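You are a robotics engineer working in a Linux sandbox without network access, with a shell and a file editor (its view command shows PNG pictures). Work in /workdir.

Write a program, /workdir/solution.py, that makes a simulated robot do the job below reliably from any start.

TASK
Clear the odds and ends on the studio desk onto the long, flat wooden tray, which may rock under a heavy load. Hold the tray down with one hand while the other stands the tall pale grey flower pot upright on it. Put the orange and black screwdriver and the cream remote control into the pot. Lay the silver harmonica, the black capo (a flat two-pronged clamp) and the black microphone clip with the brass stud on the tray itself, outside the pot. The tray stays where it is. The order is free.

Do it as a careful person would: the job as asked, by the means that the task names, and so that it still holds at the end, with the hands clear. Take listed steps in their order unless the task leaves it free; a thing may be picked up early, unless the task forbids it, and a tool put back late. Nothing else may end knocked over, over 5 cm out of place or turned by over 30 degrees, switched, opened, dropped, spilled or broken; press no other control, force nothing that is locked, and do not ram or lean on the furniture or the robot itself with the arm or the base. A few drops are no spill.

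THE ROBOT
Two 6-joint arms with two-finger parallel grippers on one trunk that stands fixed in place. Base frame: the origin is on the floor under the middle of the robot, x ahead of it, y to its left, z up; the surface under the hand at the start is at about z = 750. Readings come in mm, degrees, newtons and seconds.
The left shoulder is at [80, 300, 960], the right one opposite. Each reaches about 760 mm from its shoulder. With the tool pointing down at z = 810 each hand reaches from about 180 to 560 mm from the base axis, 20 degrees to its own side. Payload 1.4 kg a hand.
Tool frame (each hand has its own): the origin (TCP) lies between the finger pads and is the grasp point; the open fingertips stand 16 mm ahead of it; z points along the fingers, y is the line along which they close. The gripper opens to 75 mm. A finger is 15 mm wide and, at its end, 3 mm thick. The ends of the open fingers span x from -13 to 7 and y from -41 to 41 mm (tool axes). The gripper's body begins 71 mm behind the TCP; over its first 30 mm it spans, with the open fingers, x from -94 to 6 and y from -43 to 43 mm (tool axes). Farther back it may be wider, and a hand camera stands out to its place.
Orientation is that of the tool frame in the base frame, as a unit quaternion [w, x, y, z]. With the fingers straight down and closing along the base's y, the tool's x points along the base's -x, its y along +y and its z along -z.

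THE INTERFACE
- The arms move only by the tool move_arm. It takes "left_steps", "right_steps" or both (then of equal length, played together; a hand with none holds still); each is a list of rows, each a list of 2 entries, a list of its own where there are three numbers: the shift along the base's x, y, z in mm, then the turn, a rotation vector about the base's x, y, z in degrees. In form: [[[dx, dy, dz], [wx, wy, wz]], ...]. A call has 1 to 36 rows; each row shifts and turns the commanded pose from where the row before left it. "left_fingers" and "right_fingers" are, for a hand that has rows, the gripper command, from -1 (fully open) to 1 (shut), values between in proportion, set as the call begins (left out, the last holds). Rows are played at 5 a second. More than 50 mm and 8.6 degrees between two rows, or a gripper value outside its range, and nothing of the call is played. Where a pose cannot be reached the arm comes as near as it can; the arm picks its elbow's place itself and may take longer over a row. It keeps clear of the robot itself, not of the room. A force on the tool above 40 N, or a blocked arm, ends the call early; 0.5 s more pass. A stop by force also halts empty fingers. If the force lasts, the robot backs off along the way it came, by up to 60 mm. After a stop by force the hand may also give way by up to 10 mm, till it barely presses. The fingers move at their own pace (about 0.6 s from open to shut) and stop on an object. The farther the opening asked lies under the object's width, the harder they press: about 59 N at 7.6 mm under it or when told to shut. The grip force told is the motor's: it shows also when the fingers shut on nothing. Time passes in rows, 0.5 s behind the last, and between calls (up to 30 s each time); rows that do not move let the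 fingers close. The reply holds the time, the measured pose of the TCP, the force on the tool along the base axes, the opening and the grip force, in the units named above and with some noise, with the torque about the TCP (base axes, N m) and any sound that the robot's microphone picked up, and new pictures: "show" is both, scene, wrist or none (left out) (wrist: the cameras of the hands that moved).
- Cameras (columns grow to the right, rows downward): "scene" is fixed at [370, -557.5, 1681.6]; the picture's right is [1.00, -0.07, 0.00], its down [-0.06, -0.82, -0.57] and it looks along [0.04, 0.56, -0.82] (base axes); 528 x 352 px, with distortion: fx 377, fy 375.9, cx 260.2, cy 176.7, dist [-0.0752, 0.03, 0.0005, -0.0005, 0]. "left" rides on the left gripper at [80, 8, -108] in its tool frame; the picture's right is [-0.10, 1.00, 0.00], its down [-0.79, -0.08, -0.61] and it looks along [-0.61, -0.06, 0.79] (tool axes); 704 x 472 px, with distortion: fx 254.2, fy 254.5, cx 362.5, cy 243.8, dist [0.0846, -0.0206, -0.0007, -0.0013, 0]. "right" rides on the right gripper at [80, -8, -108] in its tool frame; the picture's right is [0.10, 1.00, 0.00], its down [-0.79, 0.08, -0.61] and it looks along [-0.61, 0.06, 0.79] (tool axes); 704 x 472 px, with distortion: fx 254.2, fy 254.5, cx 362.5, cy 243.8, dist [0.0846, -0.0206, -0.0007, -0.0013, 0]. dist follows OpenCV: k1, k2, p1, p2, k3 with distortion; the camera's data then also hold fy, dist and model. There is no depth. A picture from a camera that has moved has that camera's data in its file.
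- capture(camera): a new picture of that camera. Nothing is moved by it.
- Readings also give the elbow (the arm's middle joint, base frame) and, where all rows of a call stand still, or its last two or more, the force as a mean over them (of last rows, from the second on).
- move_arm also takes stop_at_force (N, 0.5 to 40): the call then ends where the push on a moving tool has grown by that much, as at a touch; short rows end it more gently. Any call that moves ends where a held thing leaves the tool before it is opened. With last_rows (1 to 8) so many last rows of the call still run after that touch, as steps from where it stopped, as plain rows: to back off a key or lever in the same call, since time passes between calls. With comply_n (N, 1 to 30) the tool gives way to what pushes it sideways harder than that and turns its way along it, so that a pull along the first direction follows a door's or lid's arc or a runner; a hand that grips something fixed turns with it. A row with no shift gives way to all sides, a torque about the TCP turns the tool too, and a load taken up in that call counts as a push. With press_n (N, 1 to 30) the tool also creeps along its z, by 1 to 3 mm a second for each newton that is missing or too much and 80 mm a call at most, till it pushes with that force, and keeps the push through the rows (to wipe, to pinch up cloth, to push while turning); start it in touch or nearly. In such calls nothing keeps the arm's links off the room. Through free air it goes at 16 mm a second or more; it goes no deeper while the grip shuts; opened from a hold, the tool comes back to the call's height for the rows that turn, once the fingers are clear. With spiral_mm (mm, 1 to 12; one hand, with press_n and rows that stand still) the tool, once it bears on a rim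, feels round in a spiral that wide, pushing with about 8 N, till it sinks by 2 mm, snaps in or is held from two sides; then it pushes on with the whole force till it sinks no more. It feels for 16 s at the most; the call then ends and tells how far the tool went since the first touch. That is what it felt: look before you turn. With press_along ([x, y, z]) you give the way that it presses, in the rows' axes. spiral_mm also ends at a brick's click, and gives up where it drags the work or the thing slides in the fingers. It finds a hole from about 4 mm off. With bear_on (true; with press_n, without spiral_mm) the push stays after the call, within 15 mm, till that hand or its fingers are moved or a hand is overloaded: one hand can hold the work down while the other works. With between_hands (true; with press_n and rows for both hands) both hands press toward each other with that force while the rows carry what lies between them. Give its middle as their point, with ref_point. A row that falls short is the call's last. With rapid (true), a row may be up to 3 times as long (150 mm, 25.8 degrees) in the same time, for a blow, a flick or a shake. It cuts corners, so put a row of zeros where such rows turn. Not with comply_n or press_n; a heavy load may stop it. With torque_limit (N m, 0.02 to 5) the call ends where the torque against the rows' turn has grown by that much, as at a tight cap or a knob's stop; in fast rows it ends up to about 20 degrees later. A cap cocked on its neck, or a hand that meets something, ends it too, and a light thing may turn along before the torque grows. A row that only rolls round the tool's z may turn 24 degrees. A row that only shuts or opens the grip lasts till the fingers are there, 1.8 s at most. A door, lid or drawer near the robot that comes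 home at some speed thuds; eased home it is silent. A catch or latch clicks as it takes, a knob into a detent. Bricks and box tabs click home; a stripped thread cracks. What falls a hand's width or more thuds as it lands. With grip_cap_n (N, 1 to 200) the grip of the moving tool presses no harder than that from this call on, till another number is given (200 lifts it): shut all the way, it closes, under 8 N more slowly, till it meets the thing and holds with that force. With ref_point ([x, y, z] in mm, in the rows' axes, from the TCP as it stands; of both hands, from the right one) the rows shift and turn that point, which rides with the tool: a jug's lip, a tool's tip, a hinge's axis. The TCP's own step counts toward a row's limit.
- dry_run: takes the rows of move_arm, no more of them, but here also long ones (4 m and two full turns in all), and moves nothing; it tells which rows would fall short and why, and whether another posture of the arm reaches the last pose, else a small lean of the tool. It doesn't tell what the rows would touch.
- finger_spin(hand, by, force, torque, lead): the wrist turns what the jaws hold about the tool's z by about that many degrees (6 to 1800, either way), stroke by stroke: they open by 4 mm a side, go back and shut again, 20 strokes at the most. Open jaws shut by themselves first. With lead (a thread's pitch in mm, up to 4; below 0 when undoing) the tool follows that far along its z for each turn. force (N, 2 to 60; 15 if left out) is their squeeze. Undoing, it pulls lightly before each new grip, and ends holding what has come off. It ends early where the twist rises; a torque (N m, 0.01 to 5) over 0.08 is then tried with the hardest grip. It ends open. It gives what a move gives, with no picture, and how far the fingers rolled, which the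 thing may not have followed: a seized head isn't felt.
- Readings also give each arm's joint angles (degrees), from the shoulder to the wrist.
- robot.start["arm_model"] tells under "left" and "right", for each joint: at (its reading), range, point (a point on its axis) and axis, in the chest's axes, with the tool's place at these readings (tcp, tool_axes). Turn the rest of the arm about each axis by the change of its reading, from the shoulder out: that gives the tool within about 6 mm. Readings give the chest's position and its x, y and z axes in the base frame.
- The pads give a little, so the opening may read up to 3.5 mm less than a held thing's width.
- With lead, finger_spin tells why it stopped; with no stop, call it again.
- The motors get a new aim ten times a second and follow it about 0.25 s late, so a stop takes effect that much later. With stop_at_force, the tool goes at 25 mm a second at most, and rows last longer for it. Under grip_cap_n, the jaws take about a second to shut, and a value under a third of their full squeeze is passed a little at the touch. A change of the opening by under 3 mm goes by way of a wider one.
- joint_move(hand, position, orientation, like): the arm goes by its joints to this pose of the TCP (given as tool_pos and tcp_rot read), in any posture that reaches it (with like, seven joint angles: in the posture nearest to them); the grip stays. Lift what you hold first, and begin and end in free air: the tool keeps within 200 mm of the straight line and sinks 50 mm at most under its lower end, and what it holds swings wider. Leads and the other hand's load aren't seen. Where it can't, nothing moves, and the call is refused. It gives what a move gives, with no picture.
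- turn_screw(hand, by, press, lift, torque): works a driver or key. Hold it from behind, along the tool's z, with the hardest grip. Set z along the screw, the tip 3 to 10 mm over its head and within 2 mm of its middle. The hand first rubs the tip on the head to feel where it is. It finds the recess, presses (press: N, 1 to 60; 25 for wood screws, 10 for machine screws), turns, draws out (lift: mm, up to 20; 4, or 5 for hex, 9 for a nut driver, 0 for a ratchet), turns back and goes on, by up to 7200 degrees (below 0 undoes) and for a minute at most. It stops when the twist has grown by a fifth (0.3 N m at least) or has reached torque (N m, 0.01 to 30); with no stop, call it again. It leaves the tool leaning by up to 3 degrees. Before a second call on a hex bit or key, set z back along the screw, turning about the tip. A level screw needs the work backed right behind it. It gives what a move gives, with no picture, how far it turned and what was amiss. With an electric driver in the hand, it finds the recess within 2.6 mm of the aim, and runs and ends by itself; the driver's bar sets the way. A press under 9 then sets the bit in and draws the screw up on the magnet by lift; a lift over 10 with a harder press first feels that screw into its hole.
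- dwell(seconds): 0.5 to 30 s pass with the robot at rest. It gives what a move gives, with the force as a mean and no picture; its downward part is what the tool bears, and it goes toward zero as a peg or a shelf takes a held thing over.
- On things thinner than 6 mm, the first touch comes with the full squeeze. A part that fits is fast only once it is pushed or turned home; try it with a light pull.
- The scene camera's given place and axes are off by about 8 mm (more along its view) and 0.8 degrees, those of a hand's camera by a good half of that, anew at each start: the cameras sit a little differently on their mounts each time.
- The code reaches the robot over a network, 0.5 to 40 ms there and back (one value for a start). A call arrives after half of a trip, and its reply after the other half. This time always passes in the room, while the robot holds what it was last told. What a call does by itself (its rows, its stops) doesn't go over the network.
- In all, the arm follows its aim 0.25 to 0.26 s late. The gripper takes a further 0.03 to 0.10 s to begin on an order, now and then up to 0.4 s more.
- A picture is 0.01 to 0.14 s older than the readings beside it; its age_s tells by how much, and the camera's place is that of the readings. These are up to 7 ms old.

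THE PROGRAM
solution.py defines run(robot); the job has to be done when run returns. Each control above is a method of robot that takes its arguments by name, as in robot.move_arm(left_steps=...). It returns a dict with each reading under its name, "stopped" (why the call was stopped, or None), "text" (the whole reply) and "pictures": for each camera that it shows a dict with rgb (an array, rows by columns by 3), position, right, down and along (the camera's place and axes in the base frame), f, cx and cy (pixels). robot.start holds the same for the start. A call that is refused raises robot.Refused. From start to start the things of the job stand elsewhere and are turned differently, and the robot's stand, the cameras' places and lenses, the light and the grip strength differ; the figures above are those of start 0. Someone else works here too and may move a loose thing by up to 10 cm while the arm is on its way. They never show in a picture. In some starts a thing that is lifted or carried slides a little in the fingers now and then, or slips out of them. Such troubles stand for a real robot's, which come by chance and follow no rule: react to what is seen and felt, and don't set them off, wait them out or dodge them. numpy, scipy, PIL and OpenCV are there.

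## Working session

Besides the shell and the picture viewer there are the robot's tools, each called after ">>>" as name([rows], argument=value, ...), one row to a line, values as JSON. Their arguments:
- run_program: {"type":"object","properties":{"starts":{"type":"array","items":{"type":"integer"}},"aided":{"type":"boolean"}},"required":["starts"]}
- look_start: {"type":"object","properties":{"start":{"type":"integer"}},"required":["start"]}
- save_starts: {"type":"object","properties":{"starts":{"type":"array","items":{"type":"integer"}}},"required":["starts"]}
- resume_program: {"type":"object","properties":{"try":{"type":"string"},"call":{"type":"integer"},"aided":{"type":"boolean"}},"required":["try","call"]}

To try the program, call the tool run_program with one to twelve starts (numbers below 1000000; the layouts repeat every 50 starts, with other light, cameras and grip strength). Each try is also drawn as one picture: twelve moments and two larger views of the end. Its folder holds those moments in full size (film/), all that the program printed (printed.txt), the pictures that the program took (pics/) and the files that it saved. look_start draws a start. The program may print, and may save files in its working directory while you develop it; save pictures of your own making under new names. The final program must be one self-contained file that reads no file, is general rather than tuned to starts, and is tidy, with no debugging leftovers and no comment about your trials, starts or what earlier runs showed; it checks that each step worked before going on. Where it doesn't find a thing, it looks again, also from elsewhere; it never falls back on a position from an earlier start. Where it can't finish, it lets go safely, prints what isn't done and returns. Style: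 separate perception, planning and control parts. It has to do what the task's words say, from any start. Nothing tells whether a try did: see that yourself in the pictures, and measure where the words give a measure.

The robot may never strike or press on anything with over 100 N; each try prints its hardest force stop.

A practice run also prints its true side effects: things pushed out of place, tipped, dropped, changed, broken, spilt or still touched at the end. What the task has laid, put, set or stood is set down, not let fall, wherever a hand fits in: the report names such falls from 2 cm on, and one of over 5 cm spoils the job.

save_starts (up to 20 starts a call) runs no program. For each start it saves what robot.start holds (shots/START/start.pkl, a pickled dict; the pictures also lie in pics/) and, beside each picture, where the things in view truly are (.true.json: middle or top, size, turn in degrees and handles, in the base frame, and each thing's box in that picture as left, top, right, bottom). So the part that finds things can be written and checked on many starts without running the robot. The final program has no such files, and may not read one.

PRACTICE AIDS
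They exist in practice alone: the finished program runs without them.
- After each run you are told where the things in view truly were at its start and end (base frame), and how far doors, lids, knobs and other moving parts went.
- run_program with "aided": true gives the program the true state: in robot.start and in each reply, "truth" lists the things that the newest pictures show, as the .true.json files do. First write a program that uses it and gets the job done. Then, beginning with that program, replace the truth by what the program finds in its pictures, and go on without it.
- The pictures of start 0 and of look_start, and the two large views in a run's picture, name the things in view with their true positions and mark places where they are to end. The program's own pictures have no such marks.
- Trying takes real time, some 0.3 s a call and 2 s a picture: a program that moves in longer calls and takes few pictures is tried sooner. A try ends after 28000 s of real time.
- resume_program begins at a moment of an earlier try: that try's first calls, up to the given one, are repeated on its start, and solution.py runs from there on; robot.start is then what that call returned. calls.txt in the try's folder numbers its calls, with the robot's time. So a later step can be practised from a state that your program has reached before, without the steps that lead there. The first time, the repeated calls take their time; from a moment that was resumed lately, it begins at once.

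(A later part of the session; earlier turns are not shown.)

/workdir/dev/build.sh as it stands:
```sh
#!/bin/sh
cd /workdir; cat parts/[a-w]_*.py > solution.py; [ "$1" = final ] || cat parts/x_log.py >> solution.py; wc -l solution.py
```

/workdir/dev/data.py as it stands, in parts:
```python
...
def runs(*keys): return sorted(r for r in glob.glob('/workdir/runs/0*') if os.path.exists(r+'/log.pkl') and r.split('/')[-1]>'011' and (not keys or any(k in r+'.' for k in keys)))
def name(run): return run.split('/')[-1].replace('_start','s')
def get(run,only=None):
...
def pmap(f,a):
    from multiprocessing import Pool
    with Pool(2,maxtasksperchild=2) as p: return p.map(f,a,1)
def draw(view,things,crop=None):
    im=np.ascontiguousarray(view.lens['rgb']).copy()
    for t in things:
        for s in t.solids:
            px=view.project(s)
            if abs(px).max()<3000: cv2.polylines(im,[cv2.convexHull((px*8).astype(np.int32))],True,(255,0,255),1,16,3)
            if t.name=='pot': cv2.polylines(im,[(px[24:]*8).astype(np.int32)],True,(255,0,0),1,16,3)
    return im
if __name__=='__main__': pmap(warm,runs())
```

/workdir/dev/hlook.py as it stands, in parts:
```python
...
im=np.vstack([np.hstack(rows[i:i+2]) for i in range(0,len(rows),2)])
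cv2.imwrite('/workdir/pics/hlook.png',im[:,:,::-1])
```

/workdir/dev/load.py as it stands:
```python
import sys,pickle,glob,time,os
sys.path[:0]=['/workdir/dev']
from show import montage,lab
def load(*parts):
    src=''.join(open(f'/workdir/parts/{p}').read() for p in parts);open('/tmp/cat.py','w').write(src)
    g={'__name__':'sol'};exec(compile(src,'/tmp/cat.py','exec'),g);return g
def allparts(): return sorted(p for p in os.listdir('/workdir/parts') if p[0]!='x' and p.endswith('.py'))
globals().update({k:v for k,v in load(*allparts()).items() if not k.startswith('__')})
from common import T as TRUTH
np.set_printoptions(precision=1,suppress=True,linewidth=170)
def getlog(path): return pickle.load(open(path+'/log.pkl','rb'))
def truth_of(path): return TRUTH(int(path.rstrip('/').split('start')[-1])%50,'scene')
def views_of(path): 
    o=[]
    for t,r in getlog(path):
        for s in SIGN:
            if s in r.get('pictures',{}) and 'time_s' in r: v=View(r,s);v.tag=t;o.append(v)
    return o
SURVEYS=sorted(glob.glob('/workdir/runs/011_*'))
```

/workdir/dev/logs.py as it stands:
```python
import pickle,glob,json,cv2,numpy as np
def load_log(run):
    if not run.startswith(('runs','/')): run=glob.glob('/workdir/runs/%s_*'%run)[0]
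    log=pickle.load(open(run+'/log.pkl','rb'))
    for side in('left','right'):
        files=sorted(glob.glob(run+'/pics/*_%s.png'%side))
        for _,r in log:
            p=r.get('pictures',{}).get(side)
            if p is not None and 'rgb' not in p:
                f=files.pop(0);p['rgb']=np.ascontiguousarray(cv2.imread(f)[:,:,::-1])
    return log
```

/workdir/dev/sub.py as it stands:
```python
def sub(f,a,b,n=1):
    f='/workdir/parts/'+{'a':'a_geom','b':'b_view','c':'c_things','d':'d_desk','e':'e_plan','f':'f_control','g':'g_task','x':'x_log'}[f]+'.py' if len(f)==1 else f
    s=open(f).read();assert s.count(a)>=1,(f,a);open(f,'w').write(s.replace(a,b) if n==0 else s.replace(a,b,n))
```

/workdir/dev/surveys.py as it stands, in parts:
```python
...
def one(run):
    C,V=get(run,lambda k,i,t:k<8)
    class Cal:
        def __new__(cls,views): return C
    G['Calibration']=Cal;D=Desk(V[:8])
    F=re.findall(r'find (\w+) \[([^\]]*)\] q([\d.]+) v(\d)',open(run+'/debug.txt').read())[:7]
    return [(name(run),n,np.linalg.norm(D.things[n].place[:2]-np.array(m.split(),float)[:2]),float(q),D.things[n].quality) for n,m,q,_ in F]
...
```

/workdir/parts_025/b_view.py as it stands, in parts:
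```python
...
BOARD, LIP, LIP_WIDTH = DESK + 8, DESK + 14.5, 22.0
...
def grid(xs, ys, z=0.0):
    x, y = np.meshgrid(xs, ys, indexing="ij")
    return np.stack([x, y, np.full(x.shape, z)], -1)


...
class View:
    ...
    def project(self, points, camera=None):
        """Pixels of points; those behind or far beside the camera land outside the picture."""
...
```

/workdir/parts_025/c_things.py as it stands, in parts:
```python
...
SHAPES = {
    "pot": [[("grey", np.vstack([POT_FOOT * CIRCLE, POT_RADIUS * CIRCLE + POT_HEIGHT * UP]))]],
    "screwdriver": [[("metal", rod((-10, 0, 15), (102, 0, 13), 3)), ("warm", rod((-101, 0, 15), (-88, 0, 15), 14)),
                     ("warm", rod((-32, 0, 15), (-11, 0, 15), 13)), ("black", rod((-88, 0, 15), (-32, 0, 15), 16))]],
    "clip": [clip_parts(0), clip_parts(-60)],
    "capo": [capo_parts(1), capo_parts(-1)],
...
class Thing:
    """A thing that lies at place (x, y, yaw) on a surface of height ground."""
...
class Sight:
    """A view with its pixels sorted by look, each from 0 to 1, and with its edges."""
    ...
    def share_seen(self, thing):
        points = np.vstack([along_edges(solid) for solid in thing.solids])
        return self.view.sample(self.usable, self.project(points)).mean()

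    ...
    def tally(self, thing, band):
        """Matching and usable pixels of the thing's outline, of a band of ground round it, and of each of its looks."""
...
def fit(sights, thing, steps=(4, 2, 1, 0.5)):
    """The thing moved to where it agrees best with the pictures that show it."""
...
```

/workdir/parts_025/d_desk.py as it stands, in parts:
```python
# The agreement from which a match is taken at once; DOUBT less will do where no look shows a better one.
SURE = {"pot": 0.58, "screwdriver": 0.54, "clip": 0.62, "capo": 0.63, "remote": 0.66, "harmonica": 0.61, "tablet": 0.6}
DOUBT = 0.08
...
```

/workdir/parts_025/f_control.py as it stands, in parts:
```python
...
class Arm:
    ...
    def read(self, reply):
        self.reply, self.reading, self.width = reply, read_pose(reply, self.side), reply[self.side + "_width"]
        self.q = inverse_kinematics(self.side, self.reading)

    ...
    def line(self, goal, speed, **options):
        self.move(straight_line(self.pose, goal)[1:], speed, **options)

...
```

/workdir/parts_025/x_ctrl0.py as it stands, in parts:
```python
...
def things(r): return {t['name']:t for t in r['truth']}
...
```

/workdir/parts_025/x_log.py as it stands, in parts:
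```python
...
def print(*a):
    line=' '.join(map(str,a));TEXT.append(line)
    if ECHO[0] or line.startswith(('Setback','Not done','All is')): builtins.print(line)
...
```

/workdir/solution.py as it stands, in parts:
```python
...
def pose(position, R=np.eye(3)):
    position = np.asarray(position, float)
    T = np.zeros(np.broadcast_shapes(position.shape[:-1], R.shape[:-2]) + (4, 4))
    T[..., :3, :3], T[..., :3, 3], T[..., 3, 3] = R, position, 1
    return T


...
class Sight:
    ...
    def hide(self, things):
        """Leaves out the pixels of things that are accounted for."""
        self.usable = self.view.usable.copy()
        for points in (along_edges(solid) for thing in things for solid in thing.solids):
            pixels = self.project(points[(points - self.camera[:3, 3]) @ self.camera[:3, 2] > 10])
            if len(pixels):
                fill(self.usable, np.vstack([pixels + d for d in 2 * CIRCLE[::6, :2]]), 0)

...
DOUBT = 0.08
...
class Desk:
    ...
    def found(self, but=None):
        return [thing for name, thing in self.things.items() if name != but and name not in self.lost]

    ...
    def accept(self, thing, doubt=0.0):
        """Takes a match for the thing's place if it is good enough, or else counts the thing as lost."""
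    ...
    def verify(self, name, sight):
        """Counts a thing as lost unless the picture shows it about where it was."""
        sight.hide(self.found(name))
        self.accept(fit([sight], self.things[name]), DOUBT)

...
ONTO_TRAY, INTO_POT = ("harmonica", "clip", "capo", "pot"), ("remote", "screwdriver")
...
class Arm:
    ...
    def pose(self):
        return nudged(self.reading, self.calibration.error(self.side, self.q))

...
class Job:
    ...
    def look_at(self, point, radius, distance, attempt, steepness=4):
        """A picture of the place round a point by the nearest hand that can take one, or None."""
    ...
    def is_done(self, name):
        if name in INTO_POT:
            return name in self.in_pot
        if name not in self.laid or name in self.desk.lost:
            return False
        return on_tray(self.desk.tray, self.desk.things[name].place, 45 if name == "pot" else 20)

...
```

```bash
cd /workdir/dev && cat > rect.py <<'E'
from data import *
rows=[]
for run,x0 in (('025_start109',300),('025_start103',350)):
    C,V=get(run,lambda k,i,t:i<45);r=[]
    P=grid(x0+np.arange(170,0,-0.6),np.arange(390,220,-0.6),768.)
    for v in [v for v in V if v.side=='left' and (v.index==3 or v.index>6)][:6]:
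        px=v.project(P).astype(np.float32);im=cv2.remap(np.ascontiguousarray(v.lens['rgb']),px,None,cv2.INTER_LINEAR)
        for x in (x0+55,x0+125): cv2.line(im,(0,int((x0+170-x)/.6)),(300,int((x0+170-x)/.6)),(255,0,255),1)
        cv2.putText(im,'%s %d %s'%(run[-3:],v.index,v.tag),(3,14),0,.5,(0,255,255),1);r.append(im)
    rows.append(np.hstack(r+[r[0]*0]*(6-len(r))))
cv2.imwrite('/workdir/pics/rect.png',np.vstack(rows)[:,:,::-1])
E
cat > potlooks.py <<'E'
import sys, glob, cv2, numpy as np
tiles = []
for run in sys.argv[1:]:
    pics = [p for p in sorted(glob.glob(f'/workdir/runs/{run}/pics/*.png')) if 'scene' not in p]
    right = [p for p in pics if 'right' in p]
    im = cv2.imread(right[-1])[0:330, 190:540].copy()
    cv2.putText(im, run, (5, 320), cv2.FONT_HERSHEY_SIMPLEX, 0.6, (0, 255, 255), 2)
    tiles.append(im)
while len(tiles) % 4: tiles.append(np.zeros_like(tiles[0]))
cv2.imwrite('/workdir/pics/potlooks.png', np.vstack([np.hstack(tiles[i:i + 4]) for i in range(0, len(tiles), 4)]))
E
export OMP_NUM_THREADS=1 OPENBLAS_NUM_THREADS=1; python rect.py; python potlooks.py $(cd ../runs; ls -d 025_*)
```

```text
(no output)
```

View /workdir/pics/rect.png

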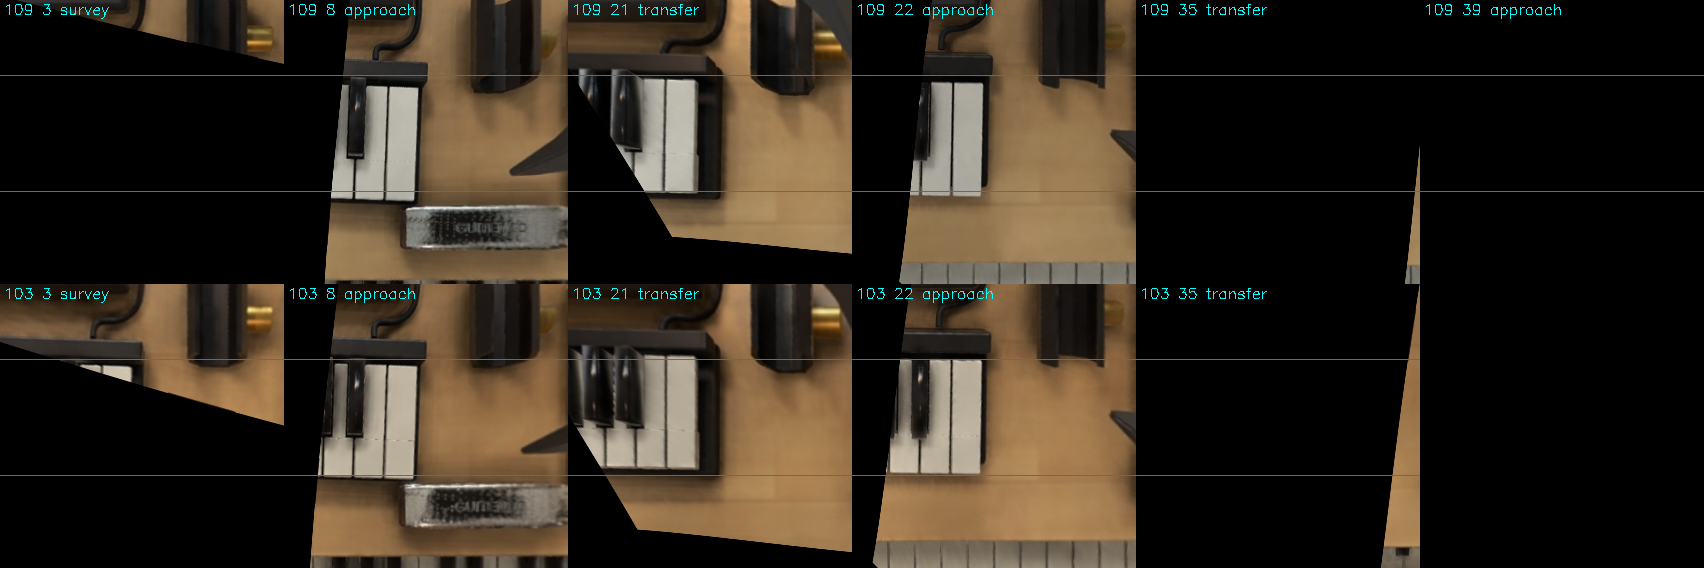

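View /workdir/pics/potlooks.png

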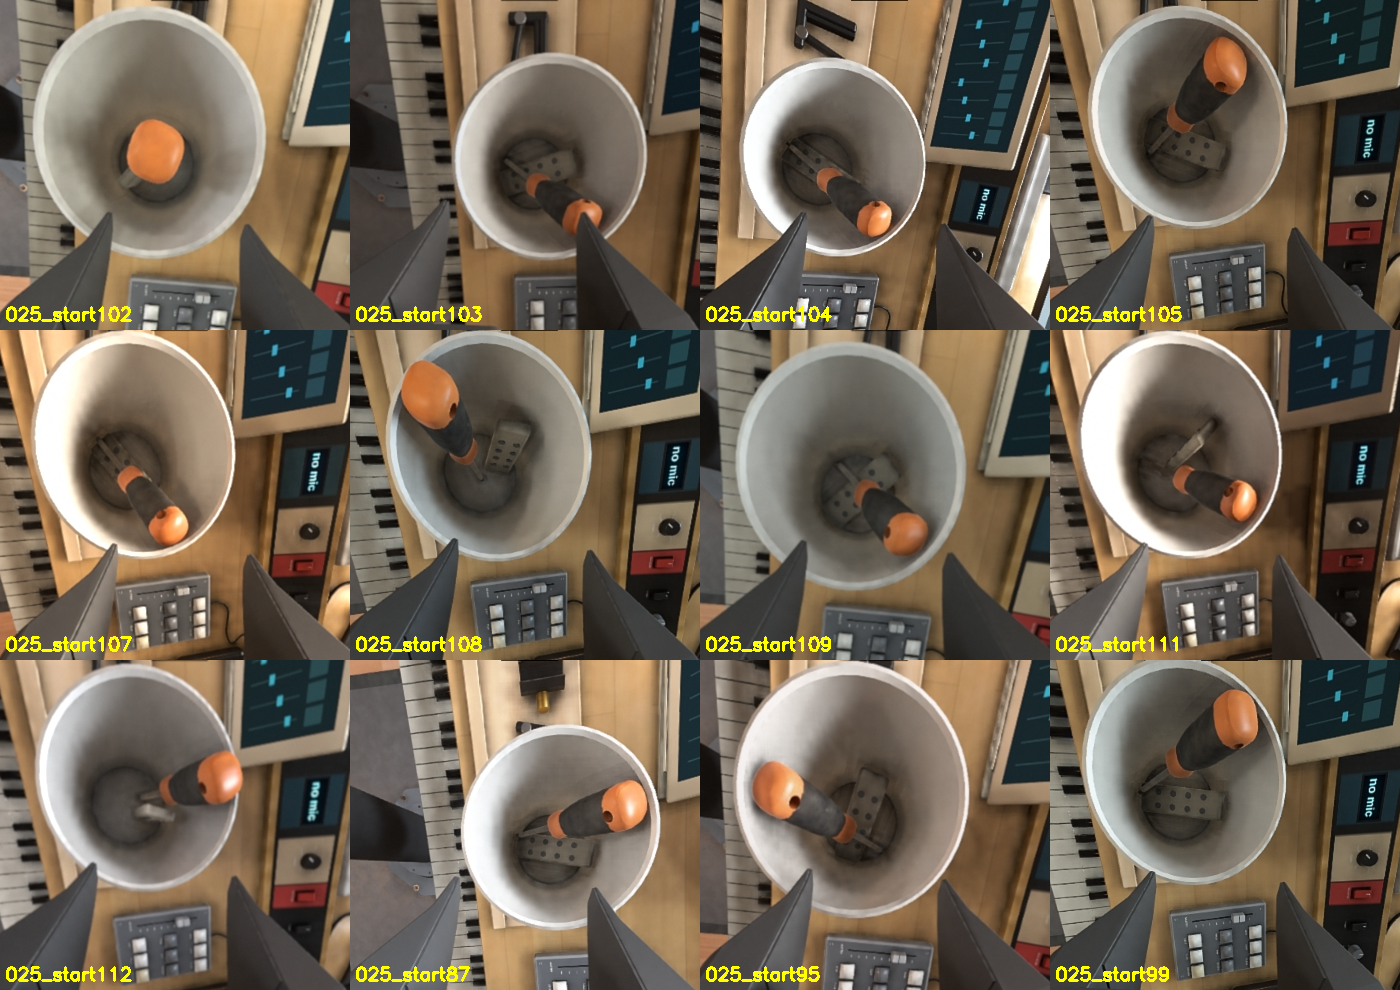

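```bash
cd /workdir/dev && cat > hlook2.py <<'E'
from data import *
import re
def one(run):
    C,V=get(run,lambda k,i,t:t=='' and i>20)
    if not V: return None
    txt=open(run+'/debug.txt').read()
    m,q=re.findall(r'verify harmonica \[([^\]]*)\] q([\d.]+)',txt)[0];p=np.array(m.split(),float)
    v=V[0];s=Sight(v,v.tray,C.scene[3])
    t=fit([s],Thing('harmonica',SHAPES['harmonica'][0],p,BOARD))
    c=s.tally(t,4);print(name(run),v.index,q,'%.2f'%t.quality,(c[:,0]/(c[:,1]+10)).round(2).tolist(),'seen %.2f'%s.share_seen(t))
    px=v.project(t.solids[0]);m=px.mean(0).astype(int);h=60
    def crop(im): return cv2.resize(cv2.getRectSubPix(im,(2*h,2*h),tuple(map(float,m))),(200,200))
    g=lambda a:crop(np.repeat((np.clip(a,0,1)*255).astype(np.uint8)[...,None],3,2))
    return np.hstack([crop(draw(v,[t])),g(s.looks['metal'])])
if __name__=='__main__':
    rows=[r for r in pmap(one,runs(sys.argv[1])) if r is not None];rows+=[rows[0]*0]*(-len(rows)%4)
    cv2.imwrite('/workdir/pics/hlook.png',np.vstack([np.hstack(rows[i:i+4]) for i in range(0,len(rows),4)])[:,:,::-1])
E
export OMP_NUM_THREADS=1 OPENBLAS_NUM_THREADS=1; time python hlook2.py 025_
```

```text
025s103 102 0.64 0.65 [0.71, 0.97, 0.76] seen 0.61
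025s104 124 0.57 0.56 [0.68, 0.97, 0.61] seen 0.57
025s102 103 0.63 0.61 [0.67, 0.99, 0.72] seen 0.53
025s105 108 0.60 0.60 [0.67, 0.98, 0.65] seen 0.64
025s107 126 0.60 0.60 [0.69, 0.99, 0.66] seen 0.57
025s109 105 0.83 0.83 [0.75, 0.99, 0.85] seen 1.00
025s108 104 0.79 0.79 [0.71, 0.99, 0.79] seen 1.00
025s112 103 0.57 0.57 [0.57, 0.99, 0.62] seen 0.64
025s111 109 0.61 0.58 [0.74, 0.98, 0.66] seen 0.50
025s87 103 0.59 0.57 [0.68, 0.99, 0.66] seen 0.53
025s99 105 0.63 0.63 [0.77, 0.99, 0.69] seen 0.57
real	0m36.824s
user	1m8.161s
sys	0m2.402s
```

View /workdir/pics/hlook.png

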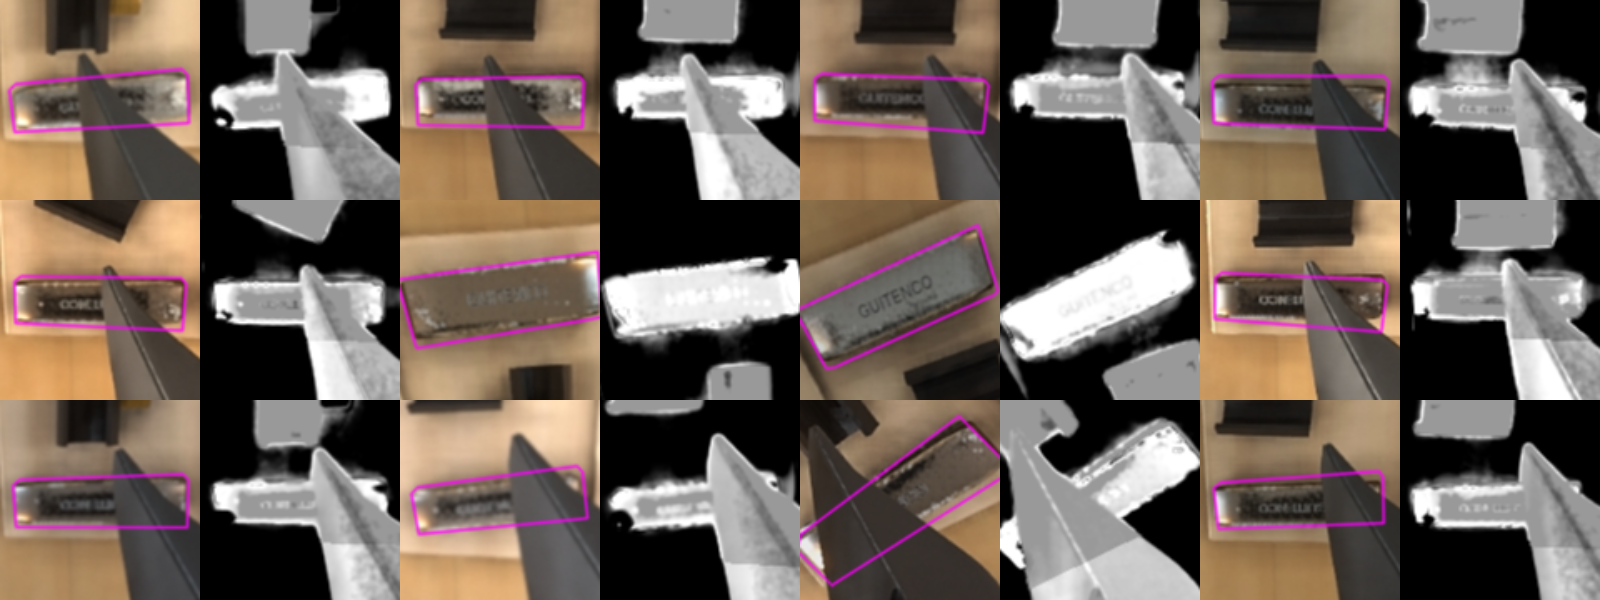

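```bash
cd /workdir && sed -n 300,480p parts/e_plan.py
```

```text
def flat_middle(desk):
    """The frame in the middle of the tray's flat part, with y to the robot's left."""
    return flat_pose(desk.tray, BOARD) @ pose([-desk.calibration.lip_side * LIP_WIDTH / 2, 0, 0])


def set_downs(obstacles, grasp, spots, turns):
    """Tool poses that stand the held thing on the tray at these spots, turned so, and their scores."""
    places = np.c_[apply(flat_middle(obstacles.desk), spots)[:, :2], grasp.thing.place[2] + turns]
    T = flat_pose(places, BOARD) @ np.linalg.inv(grasp.in_hand)
    load = grasp.load
    if grasp.thing.name == "pot":  # its foot only just fits beside the lip
        load = load[outer_points(grasp.thing)[:, 2] > LIP - BOARD]
    return T, merit(obstacles, T, min(grasp.opening, grasp.width + 22), LIFT, load, BOARD) - abs(turns) / 200


def lay_pose(obstacles, grasp, layout):
    """Where on the tray to lay a thing: well inside its edges, and as far from the pot as may be."""
    x, y, turns = options([-24, -12, 0, 12, 24], np.arange(-190, 191, 10), np.arange(-135, 136, 15))
    spots, axes = np.c_[x, y, 0 * x], turn(2, grasp.thing.place[2] + turns - obstacles.desk.tray[2])
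    outline = apply(pose(spots, axes), outer_points(grasp.thing))
    inside = (TRAY_HALF - [LIP_WIDTH / 2, 0] - abs(outline[..., :2])).min((1, 2))
    from_pot = abs(outline[..., 1] - layout.pot_spot).min(1) - POT_RADIUS
    gap = obstacles.apart(apply(flat_middle(obstacles.desk), outline)).min(1)
    able = (inside > 10) & (from_pot > 15) & (gap >= layout.gap)
    T, score = set_downs(obstacles, grasp, spots[able], turns[able])
    score += np.minimum(inside[able], 24) / 20 + from_pot[able] / 50
    return T[np.argmax(score)] if np.isfinite(score).any() else None


def pot_pose(obstacles, grasp, layout):
    """Where to stand the pot; hanging by its rim, it has its foot swung towards the hand."""
    turns = np.arange(-40, 41, 4)
    to_hand = (grasp.pose - grasp.thing.pose)[:3, 3] * [1, 1, 0]
    to_hand = turn(2, turns - obstacles.desk.tray[2]) @ to_hand / POT_RADIUS
    spot = [-4.0 * obstacles.desk.calibration.lip_side, layout.pot_spot, 0]
    T, score = set_downs(obstacles, grasp, spot - POT_SWING * to_hand, turns)
    score -= abs(inverse_kinematics(obstacles.side, T)[:, 4] - 90) / 40
    return T[np.argmax(score)] if np.isfinite(score).any() else None


def holding_pose(obstacles, layout):
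    """Where the shut fingers press on the tray, far from the pot."""
    x, y, yaw, lean = options([-40, -20, 0, 20, 40], SIGN[obstacles.side] * np.arange(20, 201, 10),
                              np.arange(-60, 61, 15), [-8, 0, 8, 16])
    R = tool_axes(yaw, lean)
    T = pose(apply(flat_middle(obstacles.desk), np.c_[x, y, 0 * x]) - R @ [5.0, 0, 16], R)
    score = merit(obstacles, T, 0, HOVER, ground=BOARD) + np.minimum(abs(y - layout.pot_spot), 280) / 100
    score = score - abs(x) / 80 - abs(lean) / 40 - abs(yaw) / 150
    return T[np.argmax(score)] if np.isfinite(score).any() else None


def depth_in_pot(grasp, T):
    """How far above the pot's foot each tool pose, lowered straight down, must stay for hand and load to be clear."""
    hand, margins = hand_points(grasp.width + 16, np.arange(-58, 17, 8.2))
    camera = box_corners((10, 35, 60, 85, 102), (-22, 0, 22), (-92, -112, -134))
    points = apply(T, np.vstack([hand, camera, grasp.load]))
    margins = np.r_[margins, [8] * (len(camera) + len(grasp.load))] + 2
    radius = np.linalg.norm(points[..., :2], axis=-1)
    below = np.interp(radius + margins + POT_WALL, [POT_FOOT, POT_RADIUS], [POT_FLOOR, POT_HEIGHT])
    return (np.where(radius - margins > POT_RADIUS, 0, below) + margins - points[..., 2]).max(-1)


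def insertion(obstacles, grasp):
    """Tool poses that lower the held thing into the pot, its long end first, and their score; or None."""
    pot, random, n = obstacles.pot, np.random.default_rng(2), 900
    corners = outer_points(grasp.thing)
    far_side = 1 if np.linalg.inv(grasp.in_hand)[0, 3] < 0 else -1
    end = np.array([corners[:, 0].max() * far_side, 0, corners[:, 2].mean()])
    tip, axis = apply(grasp.in_hand, [end])[0], grasp.in_hand[:3, 0] * np.sign(end[0])
    slant = MAX_SLANT[grasp.thing.name] * np.sqrt(random.random(n))
    hanging = Rotation.align_vectors([-UP], [axis])[0].as_matrix()
    R = from_rotvec(slant[:, None] * turn(2, random.uniform(0, 360, n))[..., 0]) @ hanging
    T = pose((random.normal(size=(n, 3)) * 16 - R @ tip / 2) * [1, 1, 0], R)
    T[:, 2, 3] = depth_in_pot(grasp, T)
    fall = apply(T, [tip])[:, 0, 2] - POT_FLOOR
    able = fall < MAX_FALL
    yaws = np.arange(0, 360, 15) + random.uniform(0, 15, (able.sum(), 1))
    T = (pose(pot.pose[:3, 3], turn(2, yaws)) @ T[able, None]).reshape(-1, 4, 4)
    cost = np.repeat((fall / 80 + slant / 100)[able], 24)
    reach = np.minimum(*[joint_margin(inverse_kinematics(obstacles.side, shifted(T, up * UP))) for up in (0, 50)])
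    likely = np.argsort(np.where(reach > 2, cost - np.minimum(reach, 10) / 12, np.inf))[:min(200, (reach > 2).sum())]
    T = T[likely]
    score = merit(obstacles, T, grasp.width + 16, 50, grasp.load, open_pot=True) - cost[likely]
    for k in np.argsort(-score)[:min(8, np.isfinite(score).sum())]:
        entries = np.r_[np.zeros((1, 3)), random.normal(size=(59, 3)) * 14]
        entries = from_rotvec(entries[np.argsort(np.linalg.norm(entries, axis=1))]) @ T[k, :3, :3]
        lowest = T[k] @ pose(tip)
        mouth = np.r_[(lowest[:2, 3] + pot.place[:2]) / 2, pot.ground + POT_HEIGHT + 32]
        for entry in entries[obstacles.reach(pose(mouth - entries @ tip, entries)) > 1][:5]:
            way = straight_line(pose(mouth, entry), lowest, 15) @ pose(-tip)
            within_reach = obstacles.reach(way).min() > 0
            if within_reach and obstacles.room(way, grasp.width + 16, grasp.load, open_pot=True).min() >= 1:
                return way, score[k]
    return None


ONTO_TRAY, INTO_POT = ("harmonica", "clip", "capo", "pot"), ("remote", "screwdriver")

# How the tray is filled: the pot's spot along it, from its middle, and the gap between the things laid; the best first.
Layout = namedtuple("Layout", "pot_spot gap")
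LAYOUTS = (Layout(-110, 14), Layout(-140, 14), Layout(-110, 8), Layout(-60, 8), Layout(-140, 0))


def delivery(obstacles, grasp, layout):
    """Tool poses from above the place where the held thing belongs down to it, and their score; or None."""
    if grasp.thing.name in INTO_POT:
        return insertion(obstacles, grasp)
    T = (pot_pose if grasp.thing.name == "pot" else lay_pose)(obstacles, grasp, layout)
    if T is None:
        return None
    laid = apply(np.linalg.inv(flat_middle(obstacles.desk)) @ T, grasp.load)
    length_used = np.ptp(laid[:, 1]) * (grasp.thing.name != "pot")
    return np.stack([shifted(T, LIFT * UP), T]), -max(length_used - 55, 0) / 60


def plan_transfer(desk, name, layout, tried=()):
    """The best grasp of a thing that also lets the hand bring it to its place, with the way down to that; or None."""
    thing, best, best_score = desk.things[name], None, -np.inf
    for side in SIGN:
        other_pose = holding_pose(Obstacles(desk, OTHER[side]), layout) if name == "pot" else PARKED[OTHER[side]]
        if other_pose is None:
            continue
        around, rest, weighed = Obstacles(desk, side, other_pose), Obstacles(desk, side, other_pose, [name]), []
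        for grasp in pot_grasps(around, thing) if name == "pot" else grasps(around, thing, tried):
            if len(weighed) > 40 or best_score > grasp.score + 0.6 * (name in INTO_POT):
                break
            if all(unlikeness(grasp.in_hand, other) > (2.0 if name in INTO_POT else 1.5) for other in weighed):
                weighed.append(grasp.in_hand)
                way, score = delivery(rest, grasp, layout) or (None, -np.inf)
                if grasp.score + score <= best_score:
                    continue
                if route(rest, shifted(grasp.pose, LIFT * UP), way[0], grasp.width, grasp.load) is not None:
                    best, best_score = (grasp, way), grasp.score + score
    return best


def sequence(desk, names, layout):
    """The longest order in which these things can be brought to the tray one after another."""
    best = []
    for name in names:
        plan = plan_transfer(desk, name, layout) if len(best) < len(names) else None
        if plan is not None:
            after = copy.copy(desk)
            after.things = {**desk.things, name: plan[0].released_at(plan[1][-1], BOARD)}
            best = max(best, [name] + sequence(after, [n for n in names if n != name], layout), key=len)
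    return best


def schedule(desk, names, laid, present):
    """An order and a layout for the things that go on the tray; at need one that is laid is moved to make room."""
    layouts = LAYOUTS if "pot" in names else [layout._replace(pot_spot=present.pot_spot) for layout in LAYOUTS]
    layouts = list(dict.fromkeys(layouts))
    best = [], present
    for moved, layout in [([], layout) for layout in layouts] + [([name], layouts[-1]) for name in laid]:
        order = sequence(desk, moved + names, layout)
        if len(order) == len(moved + names):
            return order, layout
        if not moved and len(order) > len(best[0]):
            best = order, layout
    return best


def look_pose(obstacles, start, point, radius, distance, steepness, attempt):
    """A pose near start from which the hand's camera looks steeply and freely at a level disc; or None."""
    side, random, n = obstacles.side, np.random.default_rng(attempt), 2500
    mount = obstacles.desk.calibration.mounts[side]
    R = tool_axes(random.uniform(-120, 120, n), random.uniform(-32, 55, n), random.uniform(-20, 20, n))
    rays = np.c_[random.uniform(-0.3, 0.3, n), random.uniform(-0.55, -0.2, n), np.ones(n)]
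    rays = (R @ mount[:3, :3] @ rays[..., None])[..., 0] / np.linalg.norm(rays, axis=1, keepdims=True)
    T = pose(point - distance * random.uniform(0.9, 1.25, (n, 1)) * rays - R @ mount[:3, 3], R)
    score = merit(obstacles, T, OPEN, 0) + 3 * in_picture(T @ mount, point + radius * CIRCLE)
    score = score - steepness * rays[:, 2] + attempt * random.random(n)
    score -= np.linalg.norm(inverse_kinematics(side, T) - inverse_kinematics(side, start), axis=1) / 120
    able = np.nonzero(np.isfinite(score) & (T[:, 2, 3] > max(DESK + 70, point[2] + 40)))[0]
    able = able[obstacles.room(T[able], OPEN) > 2.5]
    if obstacles.pot is not None and np.linalg.norm(point[:2] - obstacles.pot.place[:2]) > POT_RADIUS:
        able = able[obstacles.distance(point - np.arange(70, distance, 20)[:, None] * rays[able, None]).min(1) > 20]
    return T[able[np.argmax(score[able])]] if len(able) else None
```

```bash
cd /workdir/dev && python - <<'E'
from sub import sub
sub('d','''        """Counts a thing as lost unless the picture shows it about where it was."""
        sight.hide(self.found(name))
        self.accept(fit([sight], self.things[name]), DOUBT)
''','''        """Whether the picture shows a thing about where it was; if not, it counts as lost."""
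        sight.hide(self.found(name))
        return self.accept(fit([sight], self.things[name]), DOUBT)
''')
sub('g','''        """Checks that what has been laid beside the pot still lies there."""
        laid = [self.desk.things[name] for name in ONTO_TRAY if name != "pot" and self.is_done(name)]
        sight = laid and self.look_at(np.mean([thing.pose[:3, 3] for thing in laid], 0), 100, 230, 0, 10)
        for thing in laid if sight else ():
            self.desk.verify(thing.name, sight)
''','''        """Checks that what has been laid beside the pot still lies there; one picture may do for several things."""
        sight = None
        for name in [name for name in ONTO_TRAY if name != "pot" and self.is_done(name)]:
            if not (sight and self.desk.verify(name, sight)):
                sight = self.look_at(self.desk.things[name].pose[:3, 3], 70, 220, 0, 10)
                if sight:
                    self.desk.verify(name, sight)
''')
E
cd /workdir && sh dev/build.sh && rm -rf parts_026 && cp -r parts parts_026 && awk 'length>120' parts/[a-w]_*.py | head; python -c "import ast;ast.parse(open('solution.py').read())" && echo ok
```

```text
2007 solution.py
ok
```

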